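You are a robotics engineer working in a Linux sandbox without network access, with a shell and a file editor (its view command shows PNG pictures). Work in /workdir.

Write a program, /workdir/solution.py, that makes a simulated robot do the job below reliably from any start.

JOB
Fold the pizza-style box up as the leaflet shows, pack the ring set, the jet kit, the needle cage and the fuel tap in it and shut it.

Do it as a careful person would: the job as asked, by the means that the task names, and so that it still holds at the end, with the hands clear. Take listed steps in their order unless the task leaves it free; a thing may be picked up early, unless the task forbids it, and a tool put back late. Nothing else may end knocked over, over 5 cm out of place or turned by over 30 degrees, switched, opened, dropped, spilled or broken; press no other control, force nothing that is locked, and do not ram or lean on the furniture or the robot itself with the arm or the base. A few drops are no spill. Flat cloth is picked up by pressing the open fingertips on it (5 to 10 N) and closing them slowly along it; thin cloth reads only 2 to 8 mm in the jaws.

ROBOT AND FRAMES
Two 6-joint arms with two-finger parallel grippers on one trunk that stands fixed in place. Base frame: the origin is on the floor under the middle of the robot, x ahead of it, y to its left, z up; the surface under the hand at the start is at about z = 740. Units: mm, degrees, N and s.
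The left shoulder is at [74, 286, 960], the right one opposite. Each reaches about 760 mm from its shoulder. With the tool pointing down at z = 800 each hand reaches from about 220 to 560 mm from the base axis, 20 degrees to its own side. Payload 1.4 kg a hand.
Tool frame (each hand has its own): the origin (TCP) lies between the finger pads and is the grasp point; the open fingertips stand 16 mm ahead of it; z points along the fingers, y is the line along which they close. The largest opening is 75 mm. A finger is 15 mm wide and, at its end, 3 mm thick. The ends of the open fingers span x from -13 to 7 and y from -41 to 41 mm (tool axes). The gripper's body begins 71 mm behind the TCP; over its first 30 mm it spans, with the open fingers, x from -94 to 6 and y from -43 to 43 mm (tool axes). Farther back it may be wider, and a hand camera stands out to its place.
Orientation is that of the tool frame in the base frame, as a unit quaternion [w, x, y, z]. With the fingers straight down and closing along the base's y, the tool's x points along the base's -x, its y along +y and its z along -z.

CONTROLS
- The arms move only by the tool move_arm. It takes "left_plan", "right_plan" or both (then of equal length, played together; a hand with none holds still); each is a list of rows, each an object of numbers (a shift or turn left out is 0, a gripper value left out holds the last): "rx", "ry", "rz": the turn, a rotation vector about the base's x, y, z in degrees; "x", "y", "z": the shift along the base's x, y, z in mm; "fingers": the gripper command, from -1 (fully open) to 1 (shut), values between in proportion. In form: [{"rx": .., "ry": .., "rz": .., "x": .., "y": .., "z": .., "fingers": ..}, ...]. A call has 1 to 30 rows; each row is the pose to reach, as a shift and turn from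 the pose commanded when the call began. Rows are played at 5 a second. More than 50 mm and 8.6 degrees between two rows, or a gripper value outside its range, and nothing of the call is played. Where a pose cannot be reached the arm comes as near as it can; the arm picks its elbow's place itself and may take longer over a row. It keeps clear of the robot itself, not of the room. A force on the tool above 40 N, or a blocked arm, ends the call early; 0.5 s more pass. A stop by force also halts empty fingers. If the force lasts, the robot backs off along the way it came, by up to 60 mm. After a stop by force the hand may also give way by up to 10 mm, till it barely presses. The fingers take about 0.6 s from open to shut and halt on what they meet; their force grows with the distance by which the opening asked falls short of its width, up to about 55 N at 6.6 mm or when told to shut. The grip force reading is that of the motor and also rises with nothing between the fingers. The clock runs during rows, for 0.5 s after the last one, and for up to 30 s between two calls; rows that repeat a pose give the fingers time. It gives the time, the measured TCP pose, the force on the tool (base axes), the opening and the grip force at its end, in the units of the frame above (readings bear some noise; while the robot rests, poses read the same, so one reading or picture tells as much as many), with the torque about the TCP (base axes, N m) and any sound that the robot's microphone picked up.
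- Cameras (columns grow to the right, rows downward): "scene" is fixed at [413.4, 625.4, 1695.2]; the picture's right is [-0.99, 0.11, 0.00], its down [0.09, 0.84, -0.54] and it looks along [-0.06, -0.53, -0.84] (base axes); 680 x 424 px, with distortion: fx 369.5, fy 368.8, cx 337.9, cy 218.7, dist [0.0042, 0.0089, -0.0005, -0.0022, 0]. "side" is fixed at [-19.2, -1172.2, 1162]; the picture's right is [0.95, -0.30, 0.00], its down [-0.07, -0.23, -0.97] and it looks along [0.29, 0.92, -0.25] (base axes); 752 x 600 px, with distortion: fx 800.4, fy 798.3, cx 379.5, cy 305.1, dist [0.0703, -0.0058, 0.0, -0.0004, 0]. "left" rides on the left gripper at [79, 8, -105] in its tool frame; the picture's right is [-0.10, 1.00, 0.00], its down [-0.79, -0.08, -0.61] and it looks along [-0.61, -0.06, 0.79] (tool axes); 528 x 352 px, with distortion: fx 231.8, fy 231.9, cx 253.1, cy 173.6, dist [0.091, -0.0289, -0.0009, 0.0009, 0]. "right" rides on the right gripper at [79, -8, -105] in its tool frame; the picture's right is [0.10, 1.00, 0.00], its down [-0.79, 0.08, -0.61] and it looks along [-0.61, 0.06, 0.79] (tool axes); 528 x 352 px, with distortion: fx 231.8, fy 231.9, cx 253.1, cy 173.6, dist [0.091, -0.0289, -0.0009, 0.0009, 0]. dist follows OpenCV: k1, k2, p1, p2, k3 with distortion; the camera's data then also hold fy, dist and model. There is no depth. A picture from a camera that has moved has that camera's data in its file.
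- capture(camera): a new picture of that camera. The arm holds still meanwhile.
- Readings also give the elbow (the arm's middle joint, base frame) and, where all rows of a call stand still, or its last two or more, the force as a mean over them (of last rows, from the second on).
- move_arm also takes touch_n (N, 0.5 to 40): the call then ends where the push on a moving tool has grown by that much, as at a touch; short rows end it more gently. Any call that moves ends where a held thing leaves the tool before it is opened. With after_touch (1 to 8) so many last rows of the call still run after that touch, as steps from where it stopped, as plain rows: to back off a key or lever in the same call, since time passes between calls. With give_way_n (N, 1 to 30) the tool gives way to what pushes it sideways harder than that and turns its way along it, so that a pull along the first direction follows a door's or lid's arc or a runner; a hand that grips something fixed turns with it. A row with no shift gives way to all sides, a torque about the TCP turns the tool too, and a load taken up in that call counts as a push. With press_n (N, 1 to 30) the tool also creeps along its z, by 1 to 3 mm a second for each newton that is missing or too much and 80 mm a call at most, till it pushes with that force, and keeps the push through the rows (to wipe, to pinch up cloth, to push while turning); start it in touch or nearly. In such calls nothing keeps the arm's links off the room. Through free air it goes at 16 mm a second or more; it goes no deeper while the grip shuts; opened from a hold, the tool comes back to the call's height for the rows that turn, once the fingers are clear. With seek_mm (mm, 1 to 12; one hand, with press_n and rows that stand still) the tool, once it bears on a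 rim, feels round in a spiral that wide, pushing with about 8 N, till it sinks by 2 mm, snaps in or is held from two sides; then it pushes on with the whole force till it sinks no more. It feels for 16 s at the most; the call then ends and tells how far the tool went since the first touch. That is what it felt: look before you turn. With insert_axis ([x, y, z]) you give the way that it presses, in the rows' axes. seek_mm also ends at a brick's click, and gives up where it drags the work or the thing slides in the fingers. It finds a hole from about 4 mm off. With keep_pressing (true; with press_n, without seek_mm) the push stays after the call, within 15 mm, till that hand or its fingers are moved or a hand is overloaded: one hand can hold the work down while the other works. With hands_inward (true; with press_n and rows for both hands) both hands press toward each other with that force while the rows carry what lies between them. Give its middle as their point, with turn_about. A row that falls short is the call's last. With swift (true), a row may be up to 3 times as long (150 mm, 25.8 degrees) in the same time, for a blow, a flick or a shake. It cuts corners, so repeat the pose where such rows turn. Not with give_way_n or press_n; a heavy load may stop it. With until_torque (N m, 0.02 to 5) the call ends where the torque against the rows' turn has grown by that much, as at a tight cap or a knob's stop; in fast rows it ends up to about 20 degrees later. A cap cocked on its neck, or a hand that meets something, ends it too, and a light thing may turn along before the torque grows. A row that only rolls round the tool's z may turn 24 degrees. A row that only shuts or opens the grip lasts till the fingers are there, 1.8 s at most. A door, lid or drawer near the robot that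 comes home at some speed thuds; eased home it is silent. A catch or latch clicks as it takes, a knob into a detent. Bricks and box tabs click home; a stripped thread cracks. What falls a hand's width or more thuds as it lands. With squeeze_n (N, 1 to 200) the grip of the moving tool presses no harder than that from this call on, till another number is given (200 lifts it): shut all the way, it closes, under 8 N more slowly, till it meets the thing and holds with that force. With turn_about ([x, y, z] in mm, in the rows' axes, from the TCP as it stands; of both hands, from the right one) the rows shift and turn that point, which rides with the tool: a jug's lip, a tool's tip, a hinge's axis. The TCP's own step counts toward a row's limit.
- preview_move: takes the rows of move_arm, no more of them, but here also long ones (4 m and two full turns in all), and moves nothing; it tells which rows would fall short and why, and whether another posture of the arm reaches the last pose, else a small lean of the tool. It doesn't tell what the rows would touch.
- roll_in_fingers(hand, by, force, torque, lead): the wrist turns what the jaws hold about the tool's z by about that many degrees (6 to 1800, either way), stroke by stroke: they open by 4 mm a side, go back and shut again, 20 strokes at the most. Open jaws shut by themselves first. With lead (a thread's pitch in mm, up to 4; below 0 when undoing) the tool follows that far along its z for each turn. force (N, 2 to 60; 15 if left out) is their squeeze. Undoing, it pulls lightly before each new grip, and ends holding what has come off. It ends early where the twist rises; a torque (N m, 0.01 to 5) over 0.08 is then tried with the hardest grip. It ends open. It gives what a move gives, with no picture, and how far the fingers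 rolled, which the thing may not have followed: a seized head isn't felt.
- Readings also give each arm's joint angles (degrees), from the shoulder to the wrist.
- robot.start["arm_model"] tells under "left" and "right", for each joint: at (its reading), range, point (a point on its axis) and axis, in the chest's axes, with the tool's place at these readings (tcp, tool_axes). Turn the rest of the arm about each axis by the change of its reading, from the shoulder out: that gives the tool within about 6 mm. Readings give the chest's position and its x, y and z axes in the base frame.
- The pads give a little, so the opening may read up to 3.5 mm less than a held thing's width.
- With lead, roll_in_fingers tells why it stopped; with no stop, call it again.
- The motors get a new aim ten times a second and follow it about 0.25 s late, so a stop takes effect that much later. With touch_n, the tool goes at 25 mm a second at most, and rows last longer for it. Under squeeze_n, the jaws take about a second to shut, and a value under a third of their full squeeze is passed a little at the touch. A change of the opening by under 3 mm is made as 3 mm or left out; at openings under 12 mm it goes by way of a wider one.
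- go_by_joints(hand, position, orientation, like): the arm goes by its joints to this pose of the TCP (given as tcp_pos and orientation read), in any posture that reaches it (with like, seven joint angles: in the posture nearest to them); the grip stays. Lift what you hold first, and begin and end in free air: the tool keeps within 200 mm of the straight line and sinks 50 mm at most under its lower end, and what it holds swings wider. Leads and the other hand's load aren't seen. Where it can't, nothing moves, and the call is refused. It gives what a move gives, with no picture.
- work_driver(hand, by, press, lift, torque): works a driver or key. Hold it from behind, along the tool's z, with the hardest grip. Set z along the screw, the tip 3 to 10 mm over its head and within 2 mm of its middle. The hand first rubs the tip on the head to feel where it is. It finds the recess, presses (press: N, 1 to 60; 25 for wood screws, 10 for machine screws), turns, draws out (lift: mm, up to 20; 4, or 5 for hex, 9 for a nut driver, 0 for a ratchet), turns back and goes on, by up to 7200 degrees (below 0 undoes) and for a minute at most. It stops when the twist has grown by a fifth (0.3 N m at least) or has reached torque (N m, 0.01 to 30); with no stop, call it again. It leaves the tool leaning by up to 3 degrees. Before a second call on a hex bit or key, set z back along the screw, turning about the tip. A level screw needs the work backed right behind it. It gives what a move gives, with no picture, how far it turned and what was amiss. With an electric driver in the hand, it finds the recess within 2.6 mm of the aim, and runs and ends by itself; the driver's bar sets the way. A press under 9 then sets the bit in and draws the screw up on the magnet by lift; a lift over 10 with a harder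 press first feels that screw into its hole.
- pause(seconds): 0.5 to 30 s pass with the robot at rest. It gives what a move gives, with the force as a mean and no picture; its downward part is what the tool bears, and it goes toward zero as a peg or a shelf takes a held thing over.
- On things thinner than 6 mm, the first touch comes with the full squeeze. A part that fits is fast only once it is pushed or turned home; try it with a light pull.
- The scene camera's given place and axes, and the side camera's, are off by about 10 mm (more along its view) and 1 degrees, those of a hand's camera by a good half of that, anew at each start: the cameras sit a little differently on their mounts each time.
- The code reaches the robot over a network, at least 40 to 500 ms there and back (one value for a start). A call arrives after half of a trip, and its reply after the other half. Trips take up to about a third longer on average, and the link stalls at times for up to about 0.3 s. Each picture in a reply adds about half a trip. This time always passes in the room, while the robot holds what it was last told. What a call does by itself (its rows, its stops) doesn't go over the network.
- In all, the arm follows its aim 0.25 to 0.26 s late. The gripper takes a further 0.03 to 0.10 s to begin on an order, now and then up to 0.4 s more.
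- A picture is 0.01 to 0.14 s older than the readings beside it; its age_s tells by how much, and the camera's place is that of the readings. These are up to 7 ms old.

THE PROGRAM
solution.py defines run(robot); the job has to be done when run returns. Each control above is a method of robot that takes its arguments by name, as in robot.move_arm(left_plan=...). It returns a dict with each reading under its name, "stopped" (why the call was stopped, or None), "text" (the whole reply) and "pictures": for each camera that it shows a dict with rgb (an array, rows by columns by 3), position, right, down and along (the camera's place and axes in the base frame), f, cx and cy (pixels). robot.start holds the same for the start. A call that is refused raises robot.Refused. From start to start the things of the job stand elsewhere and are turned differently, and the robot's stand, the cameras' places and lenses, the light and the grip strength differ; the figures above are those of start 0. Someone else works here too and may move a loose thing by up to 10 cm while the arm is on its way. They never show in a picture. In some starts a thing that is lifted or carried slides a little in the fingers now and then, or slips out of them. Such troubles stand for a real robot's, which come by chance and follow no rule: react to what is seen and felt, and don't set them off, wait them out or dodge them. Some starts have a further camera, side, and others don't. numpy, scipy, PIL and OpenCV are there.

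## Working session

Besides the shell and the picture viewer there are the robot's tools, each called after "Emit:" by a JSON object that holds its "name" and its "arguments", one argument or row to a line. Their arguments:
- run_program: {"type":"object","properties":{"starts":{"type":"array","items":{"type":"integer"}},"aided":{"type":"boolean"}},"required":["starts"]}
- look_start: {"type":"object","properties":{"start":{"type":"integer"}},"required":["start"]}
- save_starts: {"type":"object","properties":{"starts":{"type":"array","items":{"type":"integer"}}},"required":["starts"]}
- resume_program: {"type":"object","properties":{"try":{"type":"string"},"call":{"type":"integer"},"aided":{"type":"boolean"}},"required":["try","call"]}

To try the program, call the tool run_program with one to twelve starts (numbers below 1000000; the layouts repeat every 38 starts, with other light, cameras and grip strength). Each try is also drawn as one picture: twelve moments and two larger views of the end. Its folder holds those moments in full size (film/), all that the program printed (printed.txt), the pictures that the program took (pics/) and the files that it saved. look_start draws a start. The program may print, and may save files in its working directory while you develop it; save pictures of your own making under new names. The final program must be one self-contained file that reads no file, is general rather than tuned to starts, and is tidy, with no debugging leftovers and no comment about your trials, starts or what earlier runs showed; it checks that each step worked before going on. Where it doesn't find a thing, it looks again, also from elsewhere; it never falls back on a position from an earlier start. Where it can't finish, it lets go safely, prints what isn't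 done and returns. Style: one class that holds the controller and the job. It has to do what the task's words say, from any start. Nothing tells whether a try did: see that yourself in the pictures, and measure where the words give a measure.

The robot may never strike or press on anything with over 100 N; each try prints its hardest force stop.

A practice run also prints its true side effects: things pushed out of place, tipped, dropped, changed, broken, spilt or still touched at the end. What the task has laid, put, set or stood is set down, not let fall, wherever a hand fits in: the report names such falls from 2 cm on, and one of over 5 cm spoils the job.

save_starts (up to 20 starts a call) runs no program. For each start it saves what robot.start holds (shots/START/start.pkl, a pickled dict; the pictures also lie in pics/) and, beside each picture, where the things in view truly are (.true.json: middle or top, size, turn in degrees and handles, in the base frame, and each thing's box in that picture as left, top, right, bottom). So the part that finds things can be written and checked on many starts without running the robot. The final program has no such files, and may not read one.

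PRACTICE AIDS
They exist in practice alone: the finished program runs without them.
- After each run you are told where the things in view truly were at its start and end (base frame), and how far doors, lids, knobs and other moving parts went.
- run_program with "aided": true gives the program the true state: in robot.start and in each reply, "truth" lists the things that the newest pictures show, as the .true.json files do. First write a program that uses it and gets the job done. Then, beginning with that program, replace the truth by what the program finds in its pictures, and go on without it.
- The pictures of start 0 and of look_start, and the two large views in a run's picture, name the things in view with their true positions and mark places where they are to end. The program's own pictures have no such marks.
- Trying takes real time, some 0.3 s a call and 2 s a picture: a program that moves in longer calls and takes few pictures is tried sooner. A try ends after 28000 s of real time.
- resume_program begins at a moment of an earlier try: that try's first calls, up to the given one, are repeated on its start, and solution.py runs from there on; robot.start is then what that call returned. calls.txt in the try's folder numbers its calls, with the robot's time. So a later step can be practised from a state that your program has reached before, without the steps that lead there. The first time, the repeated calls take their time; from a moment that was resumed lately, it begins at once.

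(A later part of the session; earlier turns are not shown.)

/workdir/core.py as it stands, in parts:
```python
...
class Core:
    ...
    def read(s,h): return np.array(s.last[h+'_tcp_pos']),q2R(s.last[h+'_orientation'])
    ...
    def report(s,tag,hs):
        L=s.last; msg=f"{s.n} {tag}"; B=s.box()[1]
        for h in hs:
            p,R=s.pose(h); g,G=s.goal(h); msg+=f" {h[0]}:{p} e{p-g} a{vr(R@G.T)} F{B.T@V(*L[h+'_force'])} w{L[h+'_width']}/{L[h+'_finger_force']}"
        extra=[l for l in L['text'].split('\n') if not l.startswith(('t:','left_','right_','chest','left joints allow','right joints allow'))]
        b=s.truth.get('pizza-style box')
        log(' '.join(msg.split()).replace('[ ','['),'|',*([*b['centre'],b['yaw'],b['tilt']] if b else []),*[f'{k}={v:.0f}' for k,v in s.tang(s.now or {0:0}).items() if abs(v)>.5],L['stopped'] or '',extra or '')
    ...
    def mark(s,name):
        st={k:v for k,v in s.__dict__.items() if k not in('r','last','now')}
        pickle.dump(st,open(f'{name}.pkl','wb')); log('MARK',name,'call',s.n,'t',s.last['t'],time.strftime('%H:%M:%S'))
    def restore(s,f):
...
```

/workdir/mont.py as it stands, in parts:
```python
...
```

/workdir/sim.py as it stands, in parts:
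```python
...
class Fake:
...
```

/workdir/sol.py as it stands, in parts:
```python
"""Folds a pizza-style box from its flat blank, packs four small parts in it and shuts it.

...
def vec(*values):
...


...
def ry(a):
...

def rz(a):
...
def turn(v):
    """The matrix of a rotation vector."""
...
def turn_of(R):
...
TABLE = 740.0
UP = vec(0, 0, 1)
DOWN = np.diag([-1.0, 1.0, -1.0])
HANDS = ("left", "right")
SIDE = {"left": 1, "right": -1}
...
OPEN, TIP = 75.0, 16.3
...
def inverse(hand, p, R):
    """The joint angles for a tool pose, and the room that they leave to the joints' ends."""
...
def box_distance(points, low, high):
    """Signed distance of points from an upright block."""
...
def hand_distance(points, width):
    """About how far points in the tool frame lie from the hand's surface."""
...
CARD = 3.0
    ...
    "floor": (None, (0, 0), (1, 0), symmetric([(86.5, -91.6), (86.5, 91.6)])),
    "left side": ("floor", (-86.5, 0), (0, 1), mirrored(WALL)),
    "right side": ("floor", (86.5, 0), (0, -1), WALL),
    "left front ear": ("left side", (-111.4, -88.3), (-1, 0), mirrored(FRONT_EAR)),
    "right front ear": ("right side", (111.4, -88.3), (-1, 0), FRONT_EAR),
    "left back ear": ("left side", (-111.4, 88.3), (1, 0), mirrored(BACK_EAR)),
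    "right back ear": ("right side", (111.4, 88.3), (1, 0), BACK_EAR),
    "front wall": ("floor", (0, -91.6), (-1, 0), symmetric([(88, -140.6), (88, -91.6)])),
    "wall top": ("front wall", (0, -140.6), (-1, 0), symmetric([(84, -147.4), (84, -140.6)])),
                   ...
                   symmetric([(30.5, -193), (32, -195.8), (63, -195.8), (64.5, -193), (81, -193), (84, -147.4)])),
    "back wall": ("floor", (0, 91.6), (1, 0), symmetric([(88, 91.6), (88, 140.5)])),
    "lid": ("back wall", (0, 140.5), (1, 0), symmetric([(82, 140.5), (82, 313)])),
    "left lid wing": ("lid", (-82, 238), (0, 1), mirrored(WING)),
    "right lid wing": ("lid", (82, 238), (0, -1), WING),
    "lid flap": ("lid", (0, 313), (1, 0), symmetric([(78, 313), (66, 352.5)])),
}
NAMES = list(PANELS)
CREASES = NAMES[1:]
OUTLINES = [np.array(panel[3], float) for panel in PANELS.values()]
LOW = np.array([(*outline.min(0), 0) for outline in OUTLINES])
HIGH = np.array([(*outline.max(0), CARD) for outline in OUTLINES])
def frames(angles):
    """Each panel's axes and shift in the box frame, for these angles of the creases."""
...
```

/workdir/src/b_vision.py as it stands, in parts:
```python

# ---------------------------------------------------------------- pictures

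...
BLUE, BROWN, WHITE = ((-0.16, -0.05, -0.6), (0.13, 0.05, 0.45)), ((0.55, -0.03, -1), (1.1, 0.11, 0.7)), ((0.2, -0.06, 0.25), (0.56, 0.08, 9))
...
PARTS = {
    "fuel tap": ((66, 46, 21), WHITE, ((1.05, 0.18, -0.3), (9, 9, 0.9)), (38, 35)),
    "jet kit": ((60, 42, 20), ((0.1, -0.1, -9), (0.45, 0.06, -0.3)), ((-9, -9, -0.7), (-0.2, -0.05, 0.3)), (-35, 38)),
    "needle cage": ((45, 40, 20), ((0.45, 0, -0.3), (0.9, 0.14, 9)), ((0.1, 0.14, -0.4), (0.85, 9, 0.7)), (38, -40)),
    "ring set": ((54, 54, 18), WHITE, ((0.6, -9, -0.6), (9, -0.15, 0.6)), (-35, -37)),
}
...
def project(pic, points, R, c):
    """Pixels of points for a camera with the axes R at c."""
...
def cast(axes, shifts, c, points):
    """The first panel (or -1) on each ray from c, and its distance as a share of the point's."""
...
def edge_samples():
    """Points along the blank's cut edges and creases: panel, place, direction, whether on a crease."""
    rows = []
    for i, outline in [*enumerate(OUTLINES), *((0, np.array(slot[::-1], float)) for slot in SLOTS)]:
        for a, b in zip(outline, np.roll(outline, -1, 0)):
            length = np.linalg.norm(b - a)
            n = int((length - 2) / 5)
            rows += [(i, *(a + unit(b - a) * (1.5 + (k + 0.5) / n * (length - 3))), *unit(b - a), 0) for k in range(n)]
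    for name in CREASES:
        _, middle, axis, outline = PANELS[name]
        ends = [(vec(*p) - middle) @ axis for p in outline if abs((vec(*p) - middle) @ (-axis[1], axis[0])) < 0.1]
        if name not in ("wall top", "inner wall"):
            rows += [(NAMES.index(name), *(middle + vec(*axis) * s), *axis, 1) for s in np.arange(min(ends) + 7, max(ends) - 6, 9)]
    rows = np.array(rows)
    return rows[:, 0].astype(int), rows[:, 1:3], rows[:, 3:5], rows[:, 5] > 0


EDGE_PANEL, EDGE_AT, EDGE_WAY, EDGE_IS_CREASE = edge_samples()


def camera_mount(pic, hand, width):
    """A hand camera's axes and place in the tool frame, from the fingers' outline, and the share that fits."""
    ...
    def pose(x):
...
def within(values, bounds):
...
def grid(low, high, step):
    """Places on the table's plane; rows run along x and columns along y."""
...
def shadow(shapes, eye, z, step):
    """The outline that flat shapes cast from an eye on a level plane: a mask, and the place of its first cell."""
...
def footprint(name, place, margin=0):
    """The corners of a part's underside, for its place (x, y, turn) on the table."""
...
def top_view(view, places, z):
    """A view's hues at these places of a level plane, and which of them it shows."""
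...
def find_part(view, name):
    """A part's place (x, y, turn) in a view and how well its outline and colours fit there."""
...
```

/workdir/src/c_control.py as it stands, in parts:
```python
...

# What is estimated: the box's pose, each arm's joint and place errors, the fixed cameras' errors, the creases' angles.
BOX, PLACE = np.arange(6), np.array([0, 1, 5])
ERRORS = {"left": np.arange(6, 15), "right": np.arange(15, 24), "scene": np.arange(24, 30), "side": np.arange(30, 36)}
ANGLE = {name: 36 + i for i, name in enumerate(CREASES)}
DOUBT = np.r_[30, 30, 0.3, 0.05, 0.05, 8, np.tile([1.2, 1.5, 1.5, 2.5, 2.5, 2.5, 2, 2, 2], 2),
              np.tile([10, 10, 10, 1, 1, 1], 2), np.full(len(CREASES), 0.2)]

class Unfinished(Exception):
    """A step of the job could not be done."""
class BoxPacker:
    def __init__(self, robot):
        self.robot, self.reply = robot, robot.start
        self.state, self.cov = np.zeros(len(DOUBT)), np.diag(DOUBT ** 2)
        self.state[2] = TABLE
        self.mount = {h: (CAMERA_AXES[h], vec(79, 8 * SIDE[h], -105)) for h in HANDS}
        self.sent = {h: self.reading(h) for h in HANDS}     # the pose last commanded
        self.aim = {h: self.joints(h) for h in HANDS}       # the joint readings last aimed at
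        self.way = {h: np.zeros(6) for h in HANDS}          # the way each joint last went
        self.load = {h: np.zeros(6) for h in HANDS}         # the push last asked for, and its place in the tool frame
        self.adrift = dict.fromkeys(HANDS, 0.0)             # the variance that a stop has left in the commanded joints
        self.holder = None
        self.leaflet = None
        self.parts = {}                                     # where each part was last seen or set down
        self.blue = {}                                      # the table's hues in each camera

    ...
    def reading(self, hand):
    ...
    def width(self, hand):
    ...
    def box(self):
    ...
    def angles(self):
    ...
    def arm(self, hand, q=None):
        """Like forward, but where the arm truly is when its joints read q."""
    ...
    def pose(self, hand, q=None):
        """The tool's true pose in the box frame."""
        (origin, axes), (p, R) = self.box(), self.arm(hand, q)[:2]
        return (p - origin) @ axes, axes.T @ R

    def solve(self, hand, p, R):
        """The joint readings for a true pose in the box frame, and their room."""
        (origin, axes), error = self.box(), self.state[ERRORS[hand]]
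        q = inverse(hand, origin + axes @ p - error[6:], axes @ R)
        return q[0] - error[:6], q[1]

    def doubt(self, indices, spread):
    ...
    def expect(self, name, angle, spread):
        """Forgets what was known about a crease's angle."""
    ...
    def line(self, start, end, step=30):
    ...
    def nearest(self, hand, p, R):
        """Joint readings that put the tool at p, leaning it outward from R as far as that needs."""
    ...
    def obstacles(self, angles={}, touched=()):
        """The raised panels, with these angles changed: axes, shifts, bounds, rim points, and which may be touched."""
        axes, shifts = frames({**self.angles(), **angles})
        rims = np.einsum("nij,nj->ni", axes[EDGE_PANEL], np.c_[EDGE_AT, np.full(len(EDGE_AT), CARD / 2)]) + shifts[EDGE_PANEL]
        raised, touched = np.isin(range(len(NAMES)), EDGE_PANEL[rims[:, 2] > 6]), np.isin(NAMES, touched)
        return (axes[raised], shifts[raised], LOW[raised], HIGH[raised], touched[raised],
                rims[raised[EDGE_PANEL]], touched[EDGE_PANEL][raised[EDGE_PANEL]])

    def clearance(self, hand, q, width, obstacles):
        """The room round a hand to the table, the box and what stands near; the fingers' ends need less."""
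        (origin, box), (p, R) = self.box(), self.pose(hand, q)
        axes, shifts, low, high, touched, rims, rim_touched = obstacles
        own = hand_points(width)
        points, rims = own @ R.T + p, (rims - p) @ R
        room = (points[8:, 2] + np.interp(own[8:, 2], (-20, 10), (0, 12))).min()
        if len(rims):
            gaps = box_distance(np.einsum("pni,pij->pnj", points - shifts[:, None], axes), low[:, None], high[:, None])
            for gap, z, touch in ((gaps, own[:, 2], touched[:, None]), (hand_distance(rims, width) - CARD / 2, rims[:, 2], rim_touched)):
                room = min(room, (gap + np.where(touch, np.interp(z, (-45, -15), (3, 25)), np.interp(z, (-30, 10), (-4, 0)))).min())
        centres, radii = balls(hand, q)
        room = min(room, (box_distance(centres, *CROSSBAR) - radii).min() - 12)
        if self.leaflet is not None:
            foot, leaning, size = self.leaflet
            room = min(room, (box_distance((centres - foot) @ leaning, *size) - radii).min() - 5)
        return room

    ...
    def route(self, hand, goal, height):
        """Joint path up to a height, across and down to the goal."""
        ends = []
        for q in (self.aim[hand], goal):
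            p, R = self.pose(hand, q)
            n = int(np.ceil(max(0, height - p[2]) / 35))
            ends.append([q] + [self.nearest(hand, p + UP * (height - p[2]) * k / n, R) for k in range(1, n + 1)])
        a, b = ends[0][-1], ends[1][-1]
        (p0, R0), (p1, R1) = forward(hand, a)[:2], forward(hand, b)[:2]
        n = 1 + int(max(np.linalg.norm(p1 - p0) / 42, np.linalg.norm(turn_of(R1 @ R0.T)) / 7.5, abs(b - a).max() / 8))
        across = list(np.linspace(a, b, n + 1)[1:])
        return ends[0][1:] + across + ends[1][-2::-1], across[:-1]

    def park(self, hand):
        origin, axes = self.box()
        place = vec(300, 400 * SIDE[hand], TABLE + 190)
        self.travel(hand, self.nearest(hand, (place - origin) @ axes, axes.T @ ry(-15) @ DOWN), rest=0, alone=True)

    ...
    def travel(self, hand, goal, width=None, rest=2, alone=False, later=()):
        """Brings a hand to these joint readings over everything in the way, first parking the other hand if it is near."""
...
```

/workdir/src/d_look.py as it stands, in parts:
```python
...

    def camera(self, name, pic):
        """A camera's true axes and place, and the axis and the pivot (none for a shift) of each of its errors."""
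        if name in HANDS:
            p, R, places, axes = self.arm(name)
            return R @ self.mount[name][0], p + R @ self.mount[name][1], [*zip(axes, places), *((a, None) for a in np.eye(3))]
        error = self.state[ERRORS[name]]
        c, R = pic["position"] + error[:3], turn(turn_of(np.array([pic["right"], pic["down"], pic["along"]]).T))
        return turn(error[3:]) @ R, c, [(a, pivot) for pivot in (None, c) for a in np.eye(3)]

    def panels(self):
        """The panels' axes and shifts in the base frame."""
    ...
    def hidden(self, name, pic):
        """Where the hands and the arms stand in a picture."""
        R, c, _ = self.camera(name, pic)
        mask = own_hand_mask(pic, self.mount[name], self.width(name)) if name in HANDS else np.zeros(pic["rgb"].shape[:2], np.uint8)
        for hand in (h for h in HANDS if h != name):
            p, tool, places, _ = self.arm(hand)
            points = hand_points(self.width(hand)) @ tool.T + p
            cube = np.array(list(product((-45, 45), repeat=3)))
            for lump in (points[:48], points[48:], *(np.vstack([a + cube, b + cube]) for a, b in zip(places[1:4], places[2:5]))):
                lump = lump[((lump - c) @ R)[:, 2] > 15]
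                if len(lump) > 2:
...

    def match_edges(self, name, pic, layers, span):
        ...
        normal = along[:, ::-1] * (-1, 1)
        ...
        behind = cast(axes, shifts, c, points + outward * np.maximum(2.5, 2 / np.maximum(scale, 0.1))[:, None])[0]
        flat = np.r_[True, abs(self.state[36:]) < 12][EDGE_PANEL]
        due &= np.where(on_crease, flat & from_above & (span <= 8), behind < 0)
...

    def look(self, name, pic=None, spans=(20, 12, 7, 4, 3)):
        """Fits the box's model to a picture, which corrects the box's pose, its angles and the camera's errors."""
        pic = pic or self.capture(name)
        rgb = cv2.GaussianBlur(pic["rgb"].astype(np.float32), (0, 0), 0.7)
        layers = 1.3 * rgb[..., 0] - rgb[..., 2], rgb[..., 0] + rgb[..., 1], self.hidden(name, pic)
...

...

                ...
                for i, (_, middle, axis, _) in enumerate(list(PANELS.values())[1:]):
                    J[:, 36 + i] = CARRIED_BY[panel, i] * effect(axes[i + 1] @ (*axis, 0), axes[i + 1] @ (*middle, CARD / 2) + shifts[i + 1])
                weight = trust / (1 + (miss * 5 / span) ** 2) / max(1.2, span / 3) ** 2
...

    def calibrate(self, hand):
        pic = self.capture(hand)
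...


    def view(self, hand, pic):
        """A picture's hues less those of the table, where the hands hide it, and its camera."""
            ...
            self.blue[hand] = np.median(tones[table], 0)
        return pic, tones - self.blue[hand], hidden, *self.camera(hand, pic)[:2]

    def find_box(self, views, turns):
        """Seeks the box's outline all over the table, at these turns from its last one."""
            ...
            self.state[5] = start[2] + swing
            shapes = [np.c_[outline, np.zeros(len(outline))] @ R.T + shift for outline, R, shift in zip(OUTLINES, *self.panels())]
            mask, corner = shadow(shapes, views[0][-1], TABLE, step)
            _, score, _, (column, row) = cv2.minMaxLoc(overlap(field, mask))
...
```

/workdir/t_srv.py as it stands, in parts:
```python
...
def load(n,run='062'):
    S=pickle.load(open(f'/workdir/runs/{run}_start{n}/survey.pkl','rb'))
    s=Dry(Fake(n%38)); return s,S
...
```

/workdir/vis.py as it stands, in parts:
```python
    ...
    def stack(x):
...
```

```bash
cd /workdir && cp -r src src_old1 && python3 - <<'E'
import re
def sub(f,a,b,n=1):
    t=open(f).read(); assert a in t,(f,a); open(f,'w').write(t.replace(a,b) if n==0 else t.replace(a,b,n))
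c='src/c_control.py'
sub(c,'''# What is estimated: the box's pose, each arm's joint and place errors, the fixed cameras' errors, the creases' angles.''','''# What is estimated: the box's pose, each arm's joint and place errors, and the creases' angles.''')
sub(c,''', "scene": np.arange(24, 30), "side": np.arange(30, 36)}''','}')
sub(c,'ANGLE = {name: 36 + i','ANGLE = {name: 24 + i')
sub(c,'''2, 2, 2], 2),
              np.tile([10, 10, 10, 1, 1, 1], 2), np.full(len(CREASES), 0.2)]''','''2, 2, 2], 2), np.full(len(CREASES), 0.2)]''')
sub(c,"self.state[2] = TABLE","self.state[:3] = 400, 100, TABLE")
sub(c,"        self.leaflet = None\n","""        self.table = None                                   # the near edge and the right end of the table
        self.leaflet = np.zeros((0, 3))                     # points on the leaflet's face
""")
sub(c,'''        if self.leaflet is not None:
            foot, leaning, size = self.leaflet
            room = min(room, (box_distance((centres - foot) @ leaning, *size) - radii).min() - 5)
        return room''','''        return min(room, (cdist(self.leaflet, centres) - radii).min(initial=99) - 10)''')
sub(c,'''        (origin, box), (p, R) = self.box(), self.pose(hand, q)
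        axes, shifts, low, high, touched, rims''','''        p, R = self.pose(hand, q)
        axes, shifts, low, high, touched, rims''')
sub(c,'''    def solve(self, hand, p, R):''','''    def in_box(self, p, R):
        """A pose of the base frame in the box frame."""
        origin, axes = self.box()
        return (p - origin) @ axes, axes.T @ R

    def solve(self, hand, p, R):''')
sub(c,'''        (origin, axes), (p, R) = self.box(), self.arm(hand, q)[:2]
        return (p - origin) @ axes, axes.T @ R
''','''        return self.in_box(*self.arm(hand, q)[:2])
''')
sub(c,'''        origin, axes = self.box()
        place = vec(300, 400 * SIDE[hand], TABLE + 190)
        self.travel(hand, self.nearest(hand, (place - origin) @ axes, axes.T @ ry(-15) @ DOWN), rest=0, alone=True)''','''        pose = self.in_box(vec(300, 400 * SIDE[hand], TABLE + 190), ry(-15) @ DOWN)
        self.travel(hand, self.nearest(hand, *pose), rest=0, alone=True)''')
sub(c,'''        """The raised panels, with these angles changed: axes, shifts, bounds, rim points, and which may be touched."""
        axes, shifts = frames({**self.angles(), **angles})
        rims = np.einsum("nij,nj->ni", axes[EDGE_PANEL], np.c_[EDGE_AT, np.full(len(EDGE_AT), CARD / 2)]) + shifts[EDGE_PANEL]
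        raised, touched = np.isin(range(len(NAMES)), EDGE_PANEL[rims[:, 2] > 6]), np.isin(NAMES, touched)
        return (axes[raised], shifts[raised], LOW[raised], HIGH[raised], touched[raised],
                rims[raised[EDGE_PANEL]], touched[EDGE_PANEL][raised[EDGE_PANEL]])
''','''        """The raised panels, with these angles changed, and the parts: axes, shifts, bounds, rim points, and which may be touched."""
        blocks = []
        for i, (R, shift) in enumerate(zip(*frames({**self.angles(), **angles}))):
            rim = RIMS[i] @ R.T + shift
            if rim[:, 2].max() > 6:
                blocks.append((R, shift, LOW[i], HIGH[i], NAMES[i] in touched, rim))
        for name, place in self.parts.items():
            if name not in touched:
                (shift, R), corner = self.in_box(vec(*place[:2], TABLE), rz(place[2])), vec(*PARTS[name][0]) * (0.5, 0.5, 1)
                rim = np.array(list(product((-1, -0.5, 0, 0.5, 1), (-1, 0, 1), (1,)))) * corner @ R.T + shift
                blocks.append((R, shift, corner * (-1, -1, 0), corner, False, rim))
        *columns, rims = zip(*blocks, (np.eye(3), np.zeros(3), LOW[0] - 99 * UP, HIGH[0] - 99 * UP, False, -99 * UP[None]))
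        return (*map(np.array, columns), np.vstack(rims), np.repeat(columns[-1], [len(rim) for rim in rims]))
''')
sub(c,'''        if len(rims):
            gaps = box_distance(np.einsum("pni,pij->pnj", points - shifts[:, None], axes), low[:, None], high[:, None])
            for gap, z, touch in ((gaps, own[:, 2], touched[:, None]), (hand_distance(rims, width) - CARD / 2, rims[:, 2], rim_touched)):
                room = min(room, (gap + np.where(touch, np.interp(z, (-45, -15), (3, 25)), np.interp(z, (-30, 10), (-4, 0)))).min())
''','''        gaps = box_distance((points - shifts[:, None]) @ axes, low[:, None], high[:, None])
        for gap, z, touch in ((gaps, own[:, 2], touched[:, None]), (hand_distance(rims, width) - CARD / 2, rims[:, 2], rim_touched)):
            room = min(room, (gap + np.where(touch, np.interp(z, (-45, -15), (3, 25)), np.interp(z, (-30, 10), (-4, 0)))).min())
''')
sub('src/b_vision.py','''EDGE_PANEL, EDGE_AT, EDGE_WAY, EDGE_IS_CREASE = edge_samples()
''','''EDGE_PANEL, EDGE_AT, EDGE_WAY, EDGE_IS_CREASE = edge_samples()
RIMS = [np.insert(EDGE_AT[EDGE_PANEL == i], 2, CARD / 2, 1) for i in range(len(NAMES))]
''')
d='src/d_look.py'
sub(d,'''    def camera(self, name, pic):
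        """A camera's true axes and place, and the axis and the pivot (none for a shift) of each of its errors."""
        if name in HANDS:
            p, R, places, axes = self.arm(name)
            return R @ self.mount[name][0], p + R @ self.mount[name][1], [*zip(axes, places), *((a, None) for a in np.eye(3))]
        error = self.state[ERRORS[name]]
        c, R = pic["position"] + error[:3], turn(turn_of(np.array([pic["right"], pic["down"], pic["along"]]).T))
        return turn(error[3:]) @ R, c, [(a, pivot) for pivot in (None, c) for a in np.eye(3)]
''','''    def camera(self, hand):
        """A hand camera's true axes and place, and the axis and the pivot (none for a shift) of each of its errors."""
        p, R, places, axes = self.arm(hand)
        return R @ self.mount[hand][0], p + R @ self.mount[hand][1], [*zip(axes, places), *((a, None) for a in np.eye(3))]
''')
sub(d,'self.camera(name, pic)','self.camera(name)',0)
sub(d,'self.camera(hand, pic)','self.camera(hand)',0)
sub(d,' if name in HANDS else np.zeros(pic["rgb"].shape[:2], np.uint8)','')
sub(d,'self.state[36:]','self.state[24:]'); sub(d,'J[:, 36 + i]','J[:, 24 + i]')
t=open(d).read(); a=t.index('    def calibrate'); b=t.index('    def view'); t=t[:a]+t[b:]
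t+='''
    def spread(self, stance):
        """Brings both hands, open, to poses high over the table."""
        paths = {}
        for hand, (*place, roll) in zip(HANDS, stance):
            q = inverse(hand, vec(*place), rz(roll) @ DOWN)[0]
            paths[hand] = list(np.linspace(self.aim[hand], q, 2 + int(abs(q - self.aim[hand]).max() / 7))[1:])
        self.play(paths, dict.fromkeys(HANDS, OPEN), dict.fromkeys(HANDS, np.zeros(6)), rest=2, free=True)

    def survey(self):
        """Finds the cameras' mounts, the blank, the table's edges, the leaflet and the parts."""
        views, found, fits = [], False, dict.fromkeys(HANDS, 0.5)
        for stance in STANCES:
            self.spread(stance)
            pics = {hand: self.capture(hand) for hand in HANDS}
            for hand in (h for h in HANDS if fits[h] < 0.75):
                mount, fit = camera_mount(pics[hand], hand, self.width(hand))
                if fit > fits[hand]:
                    self.mount[hand], fits[hand] = mount, fit
            found = found or self.find_box([self.view(hand, pics[hand]) for hand in HANDS], range(-80, 81, 4))
            for hand in HANDS:
                if found:
                    self.fit(hand, pics[hand], (28, 20, 12, 7, 4, 3))
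                views.append(self.view(hand, pics[hand]))
            sightings = {name: max((find_part(view, name) for view in views[1::2]), key=lambda s: s[1]) for name in PARTS}
            if found and len(views) > 2 and min(score for _, score in sightings.values()) > SURE:
                break
        if not found:
            raise Unfinished("find the blank")
        self.parts = {name: place for name, (place, score) in sightings.items() if score > 0.5}
        self.map_table(views)

    def outlines(self):
        """The panels' outlines in the base frame."""
        return [np.insert(outline, 2, 0, 1) @ R.T + shift for outline, R, shift in zip(OUTLINES, *self.panels())]

    def map_table(self, views):
        places = grid((100, -700), (900, 700), 5)
        seen, free, blank = np.zeros((3, *places.shape[:2]), np.uint8)
        for view in views:
            tones, shown = top_view(view, places, TABLE)
            seen |= shown
            free |= shown & within(tones, BLUE)
        for outline in self.outlines() + [footprint(name, place, 12) for name, place in self.parts.items()]:
            cv2.fillPoly(blank, [((outline[:, :2] - places[0, 0]) / 5).round().astype(np.int32)[:, ::-1]], 1)
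        blank = cv2.dilate(blank, np.ones((3, 3), np.uint8))
        top = cv2.morphologyEx(free, cv2.MORPH_OPEN, np.ones((9, 9), np.uint8))
        near = np.argmax(top.sum(1) > 30)
        self.table = places[near, np.argmax(top[near:near + 70].sum(0) > 15)]
        other = seen & (1 - (free | blank))
        other &= cv2.dilate(cv2.morphologyEx(other, cv2.MORPH_OPEN, np.ones((13, 19), np.uint8)), np.ones((7, 9), np.uint8))
        other[:near + 45] = 0
        foot = [places[np.argmax(column), j] for j, column in enumerate(other.T) if j % 4 == 0 and column.any()]
        self.leaflet = np.array([(x + 0.45 * h, y, TABLE + h) for x, y in foot if y > self.table[1] for h in range(0, 271, 30)]).reshape(-1, 3)
'''
t=t.replace('''            shapes = [np.c_[outline, np.zeros(len(outline))] @ R.T + shift for outline, R, shift in zip(OUTLINES, *self.panels())]
            mask, corner = shadow(shapes, views[0][-1], TABLE, step)''','''            mask, corner = shadow(self.outlines(), views[0][-1], TABLE, step)''')
t=t.replace('''    def look(self, name, pic=None, spans=(20, 12, 7, 4, 3)):
        """Fits the box's model to a picture, which corrects the box's pose, its angles and the camera's errors."""
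        pic = pic or self.capture(name)
''','''    def look(self, hand):
        return self.fit(hand, self.capture(hand))

    def fit(self, name, pic, spans=(20, 12, 7, 4, 3)):
        """Fits the box's model to a picture, which corrects the box's pose, its angles and the camera's errors."""
''')
open(d,'w').write(t)
open('src/f_consts.py','a').write('''
SURE = 0.68                                 # the fit from which a part counts as found
# Where the left and the right hand look at the table from: place and roll.
STANCES = (((250, 210, 1000, 0), (250, -260, 1000, 0)), ((400, 120, 950, -30), (420, -230, 930, 20)), ((330, 330, 960, 20), (330, -380, 940, -15)))
''')
E
./build.sh; cat > dev.py <<'E'
from sol import *
import sol,pickle,time,json,inspect,copy
np.set_printoptions(precision=1,suppress=True,linewidth=200)
SH={'left side':'LS','right side':'RS','left front ear':'LFE','right front ear':'RFE','left back ear':'LBE','right back ear':'RBE','front wall':'FW','wall top':'WT','inner wall':'IW','back wall':'BW','lid':'LID','left lid wing':'LW','right lid wing':'RW','lid flap':'FL'}
def log(*a):
    with open('log.txt','a') as f: print(' '.join(' '.join(map(str,a)).split()).replace('[ ','['),file=f)
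class Spy:
    def __init__(s,r): s.r=r; s.n=0; s.start=r.start; s.Refused=r.Refused; s.truth={}; s.take(r.start)
    def take(s,rep):
        s.now={t['name']:t for t in rep.get('truth',[])}; s.truth.update(s.now); return rep
    def __getattr__(s,k):
        def f(**kw):
            s.n+=1; return s.take(getattr(s.r,k)(**kw))
        return f
def outline(s,name,pic,sc=2):
    im=cv2.resize(pic['rgb'],None,fx=sc,fy=sc,interpolation=cv2.INTER_CUBIC); R,c,_=s.camera(name); A,S=s.panels()
    for P,Rp,t in zip(OUTLINES,A,S):
        Q=np.vstack([np.linspace(a,b,max(2,int(np.linalg.norm(a-b)/2))) for a,b in zip(P,np.roll(P,-1,0))])
        X=np.c_[Q,np.full(len(Q),3.*(((c-t)@Rp)[2]>1.5))]@Rp.T+t; vis=cast(A,S,c,X)[1]>.985
        for u in project(pic,X[vis&(((X-c)@R)[:,2]>20)],R,c).clip(-999,2000): cv2.circle(im,tuple(int(v) for v in ((u+.5)*sc-.5)*16),8,(255,0,0),-1,cv2.LINE_AA,4)
    return im[...,::-1]
def caller(): return next((f.function for f in inspect.stack(0)[2:] if f.function not in('follow','go','play','steer','look','fit','approach')),'')
def slim(r): return {k:v for k,v in r.items() if k not in('pictures','truth')}
class Dev(BoxPacker):
    aid=True
    def __init__(s,robot):
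        super().__init__(Spy(robot)); s.old={}; log('start',time.strftime('%H:%M:%S'))
    def tang(s,t=None):
        t=s.robot.truth if t is None else t; return {k:t['pizza-style box '+k]['now'] for k in SH if 'pizza-style box '+k in t}
    def tbox(s):
        b=s.robot.truth.get('pizza-style box'); return b and vec(*b['centre'][:2],b['yaw'])
    def usetruth(s):
        s.state[PLACE]=s.tbox(); s.cov[PLACE]=0; s.cov[:,PLACE]=0; s.cov[PLACE,PLACE]=.5
        for k,v in s.tang(s.robot.now).items(): s.expect(k,v,.5)
    def status(s):
        b=s.robot.truth.get('pizza-style box'); t=s.tang(); ch={k:v for k,v in t.items() if abs(v-s.old.get(k,0))>1.4}; s.old.update(ch); out='|'
        if b and abs(s.tbox()-s.old.get('box',0)).max()>1.5: s.old['box']=s.tbox(); out+=f" {b['centre'][0]:.0f} {b['centre'][1]:.0f} {b['yaw']:.0f}"
        if b and b['tilt']: out+=' t%d'%b['tilt']
        for k in PARTS:
            if k in s.robot.now:
                v=vec(*s.robot.now[k]['centre'],s.robot.now[k]['yaw'],s.robot.now[k]['tilt'])
                if k in s.old and abs(v-s.old[k]).max()>2.5: out+=f' {k[:4]}{v.round()}'.replace('. ',' ').replace('.]',']')
                if k not in s.old or abs(v-s.old[k]).max()>2.5: s.old[k]=v
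        return out+' '+' '.join(f'{SH[k]}={v:.0f}' for k,v in ch.items())
    def play(s,paths,*a,**k):
        tag=caller(); ok=super().play(paths,*a,**k); L=s.reply; msg=f"{s.robot.n} {L['t']:.0f}s {tag}"; B=s.box()[1]
        for h in paths:
            p,R=s.pose(h); g,G=s.pose(h,s.aim[h]); msg+=f" {h[0]}:{p.round()} e{(p-g).round()} a{turn_of(R@G.T).round()} F{(vec(*L[h+'_force'])@B).round()} w{L[h+'_width']:.0f}/{L[h+'_finger_force']:.0f} D{np.linalg.norm(s.sent[h][0]-s.reading(h)[0]):.0f}".replace('. ',' ').replace('.]',']').replace('-0 ','0 ').replace('-0]','0]')
        extra=[l[:130] for l in L['text'].split('\n') if not l.startswith(('t:','left_','right_','chest','left joints allow','right joints allow','stops so far'))]
        log(msg,s.status(),extra or ''); return ok
    def note(s,*a): log('  ',*a)
    def capture(s,name):
        pic=super().capture(name); s.shot=s.robot.n
        if name in HANDS: pickle.dump(dict(name=name,tag=caller(),pic=pic,me=s.dump(),reply=slim(s.reply),box=s.tbox(),ang=s.tang(s.robot.now),truth=s.robot.now,known=s.robot.truth),open(f'look{s.robot.n:03d}.pkl','wb'))
        return pic
    def fit(s,name,pic,*a,**k):
        if s.aid: s.usetruth()
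        before=s.pose(name)[0]; r=super().fit(name,pic,*a,**k); t=s.tang(s.robot.now)
        log(s.robot.n,' look',name[0],f'{r[0].sum()}/{r[1].sum()}','d',(s.pose(name)[0]-before).round(),*(['boxerr',(s.state[PLACE]-s.tbox()).round()] if s.tbox() is not None and not s.aid else []),*[f'{SH[k]}={s.angles()[k]:.0f}({v:.0f})' for k,v in t.items() if abs(v-s.angles()[k])>2.5],s.status())
        cv2.imwrite(f'look{s.robot.n:03d}.jpg',outline(s,name,pic,1.5)); return r
    def choose(s,options,what):
        o=super().choose(options,what); log('  choose',what,len(options),round(max(x[0] for x in options),1),*[np.round(x[0]) if isinstance(x,tuple) and np.ndim(x[0])==1 else round(x) if isinstance(x,float) else x for x in o if isinstance(x,(str,float,int)) or isinstance(x,tuple) and np.ndim(x[0])<=1]); return o
    def dump(s): return copy.deepcopy({k:v for k,v in s.__dict__.items() if k not in('robot','reply')})
    def mark(s,name):
        pickle.dump((s.dump(),s.robot.n,s.robot.truth,slim(s.reply)),open(f'{name}.pkl','wb')); log('MARK',name,'call',s.robot.n,f"{s.reply['t']:.0f}s",time.strftime('%H:%M:%S'),s.tbox(),*[f'{SH[k]}={v:.0f}' for k,v in s.tang().items() if abs(v)>2])
    def load_me(s,d):
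        s.__dict__.update(copy.deepcopy(d))
        if len(s.state)==50: k=np.r_[0:24,36:50]; s.state=s.state[k]; s.cov=s.cov[np.ix_(k,k)]; s.leaflet=np.zeros((0,3))
    def restore(s,f):
        d,s.robot.n,t,s.reply=pickle.load(open('/workdir/runs/'+f+'.pkl','rb')); s.load_me(d); s.robot.truth={**t,**s.robot.truth}
    def relook(s,f):
        d=pickle.load(open('/workdir/runs/'+f+'.pkl','rb')); s.load_me(d['me']); s.reply=d['reply']; s.robot.n=int(f[-3:]); s.robot.truth={**d['truth'],**s.robot.truth}; s.robot.now=d['truth']; s.fit(d['name'],d['pic'])
    def snap(s,*cams):
        for c in cams:
            pic=s.capture(c); keep=s.state.copy(),s.cov.copy(); s.usetruth(); cv2.imwrite(f'look{s.robot.n:03d}.jpg',outline(s,c,pic,1.5) if c in HANDS else pic['rgb'][...,::-1]); s.state,s.cov=keep
E
cat > t_tab.py <<'E'
from sim import *
import os
NS=[38, 39, 40, 42, 45, 46, 48, 50, 53, 56, 62, 68]
class Replay(Dry):
    def spread(s,stance):
        if s.k>=4: s.k=2
        d=s.S[s.k]; s.reply=d['reply']
        for k in('aim','way','sent'): s.__dict__[k]=copy.deepcopy(d['me'][k])
        if s.k: [s.doubt(ERRORS[h][:6],.6) for h in HANDS]
    def capture(s,h): s.k+=1; return s.S[s.k-1]['pic']
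    def fit(s,*a): return BoxPacker.fit(s,*a)
    def map_table(s,views):
        super().map_table(views); P=grid((100,-700),(900,700),4); im=np.zeros((*P.shape[:2],3),np.uint8)
        for v in views:
            t,sh=top_view((v[0],v[0]['rgb'],*v[2:]),P,TABLE); im[sh]=t[sh]
        f=lambda p:(int((p[1]+700)/4),int((p[0]-100)/4))
        for p in s.leaflet[s.leaflet[:,2]==TABLE]: cv2.circle(im,f(p),1,(255,0,0),-1)
        cv2.line(im,f((s.table[0],-700)),f((s.table[0],700)),(255,255,0)); cv2.line(im,f((0,s.table[1])),f((900,s.table[1])),(255,255,0))
        for k,p in s.parts.items(): cv2.polylines(im,[np.array([f(q) for q in footprint(k,p)])],True,(0,255,0))
        s.im=im[::-1,::-1,::-1].copy()
os.chdir('/tmp'); T=[]
for n in NS:
    s=Replay(Fake(n%38)); s.S=pickle.load(open(f'/workdir/runs/062_start{n}/survey.pkl','rb')); s.k=0; t=time.time(); s.survey()
    print(n%38,s.table,s.state[PLACE],len(s.parts),s.k,round(time.time()-t,1)); cv2.putText(s.im,str(n%38),(3,14),0,.5,(0,255,255),2); T.append(s.im); del s.S,s.im
    pickle.dump(s.dump(),open(f'/workdir/v/tab{n%38}.pkl','wb'))
cv2.imwrite('/workdir/v/m.png',np.vstack([np.hstack(T[i:i+4]) for i in(0,4,8)]))
E
python3 t_tab.py
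```

```text
0 [ 205. -545.] [385.4 155.3  14.4] 4 4 3.5
1 [ 280. -515.] [497.1 175.5   7.7] 3 4 4.8
2 [ 285. -495.] [442.4  91.6 -21.9] 4 4 3.8
4 [ 185. -495.] [392.1 144.4  14.8] 4 4 2.8
7 [ 200. -550.] [380.4  61.8   8.9] 4 4 3.0
8 [ 195. -455.] [403.6 111.   -2.6] 4 4 4.4
10 [ 185. -390.] [415.5 183.7  18.4] 4 4 3.1
12 [ 190. -500.] [399.1  90.  -19.9] 4 4 2.9
15 [ 330. -445.] [531.5 155.2  26.2] 4 4 3.7
18 [ 200. -500.] [385.4 166.   -5. ] 4 4 3.2
24 [ 195. -455.] [320.7 163.9  -2.2] 4 4 5.0
30 [ 195. -345.] [424.5 305.4 -36.1] 4 4 6.3
```

View /workdir/v/m.png

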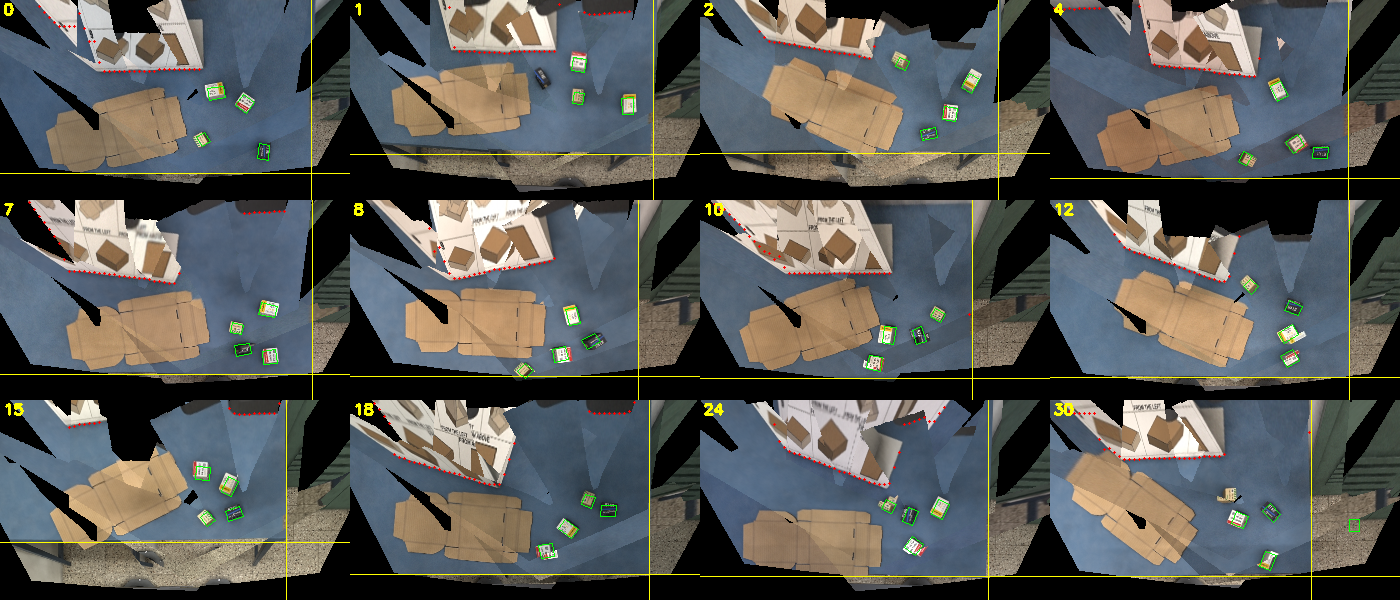

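```bash
cd /workdir && ls shots/30/pics shots/10/pics; python3 mont.py v/m.png 0.8 3 shots/30/pics/000_scene.png shots/10/pics/000_scene.png shots/23/pics/000_scene.png shots/30/pics/000_right.png shots/10/pics/000_right.png shots/23/pics/000_right.png
```

```text
shots/10/pics:
000_left.json
000_left.png
000_left.true.json
000_right.json
000_right.png
000_right.true.json
000_scene.json
000_scene.png
000_scene.true.json
000_side.json
000_side.png
000_side.true.json

shots/30/pics:
000_left.json
000_left.png
000_left.true.json
000_right.json
000_right.png
000_right.true.json
000_scene.json
000_scene.png
000_scene.true.json
000_side.json
000_side.png
000_side.true.json
```

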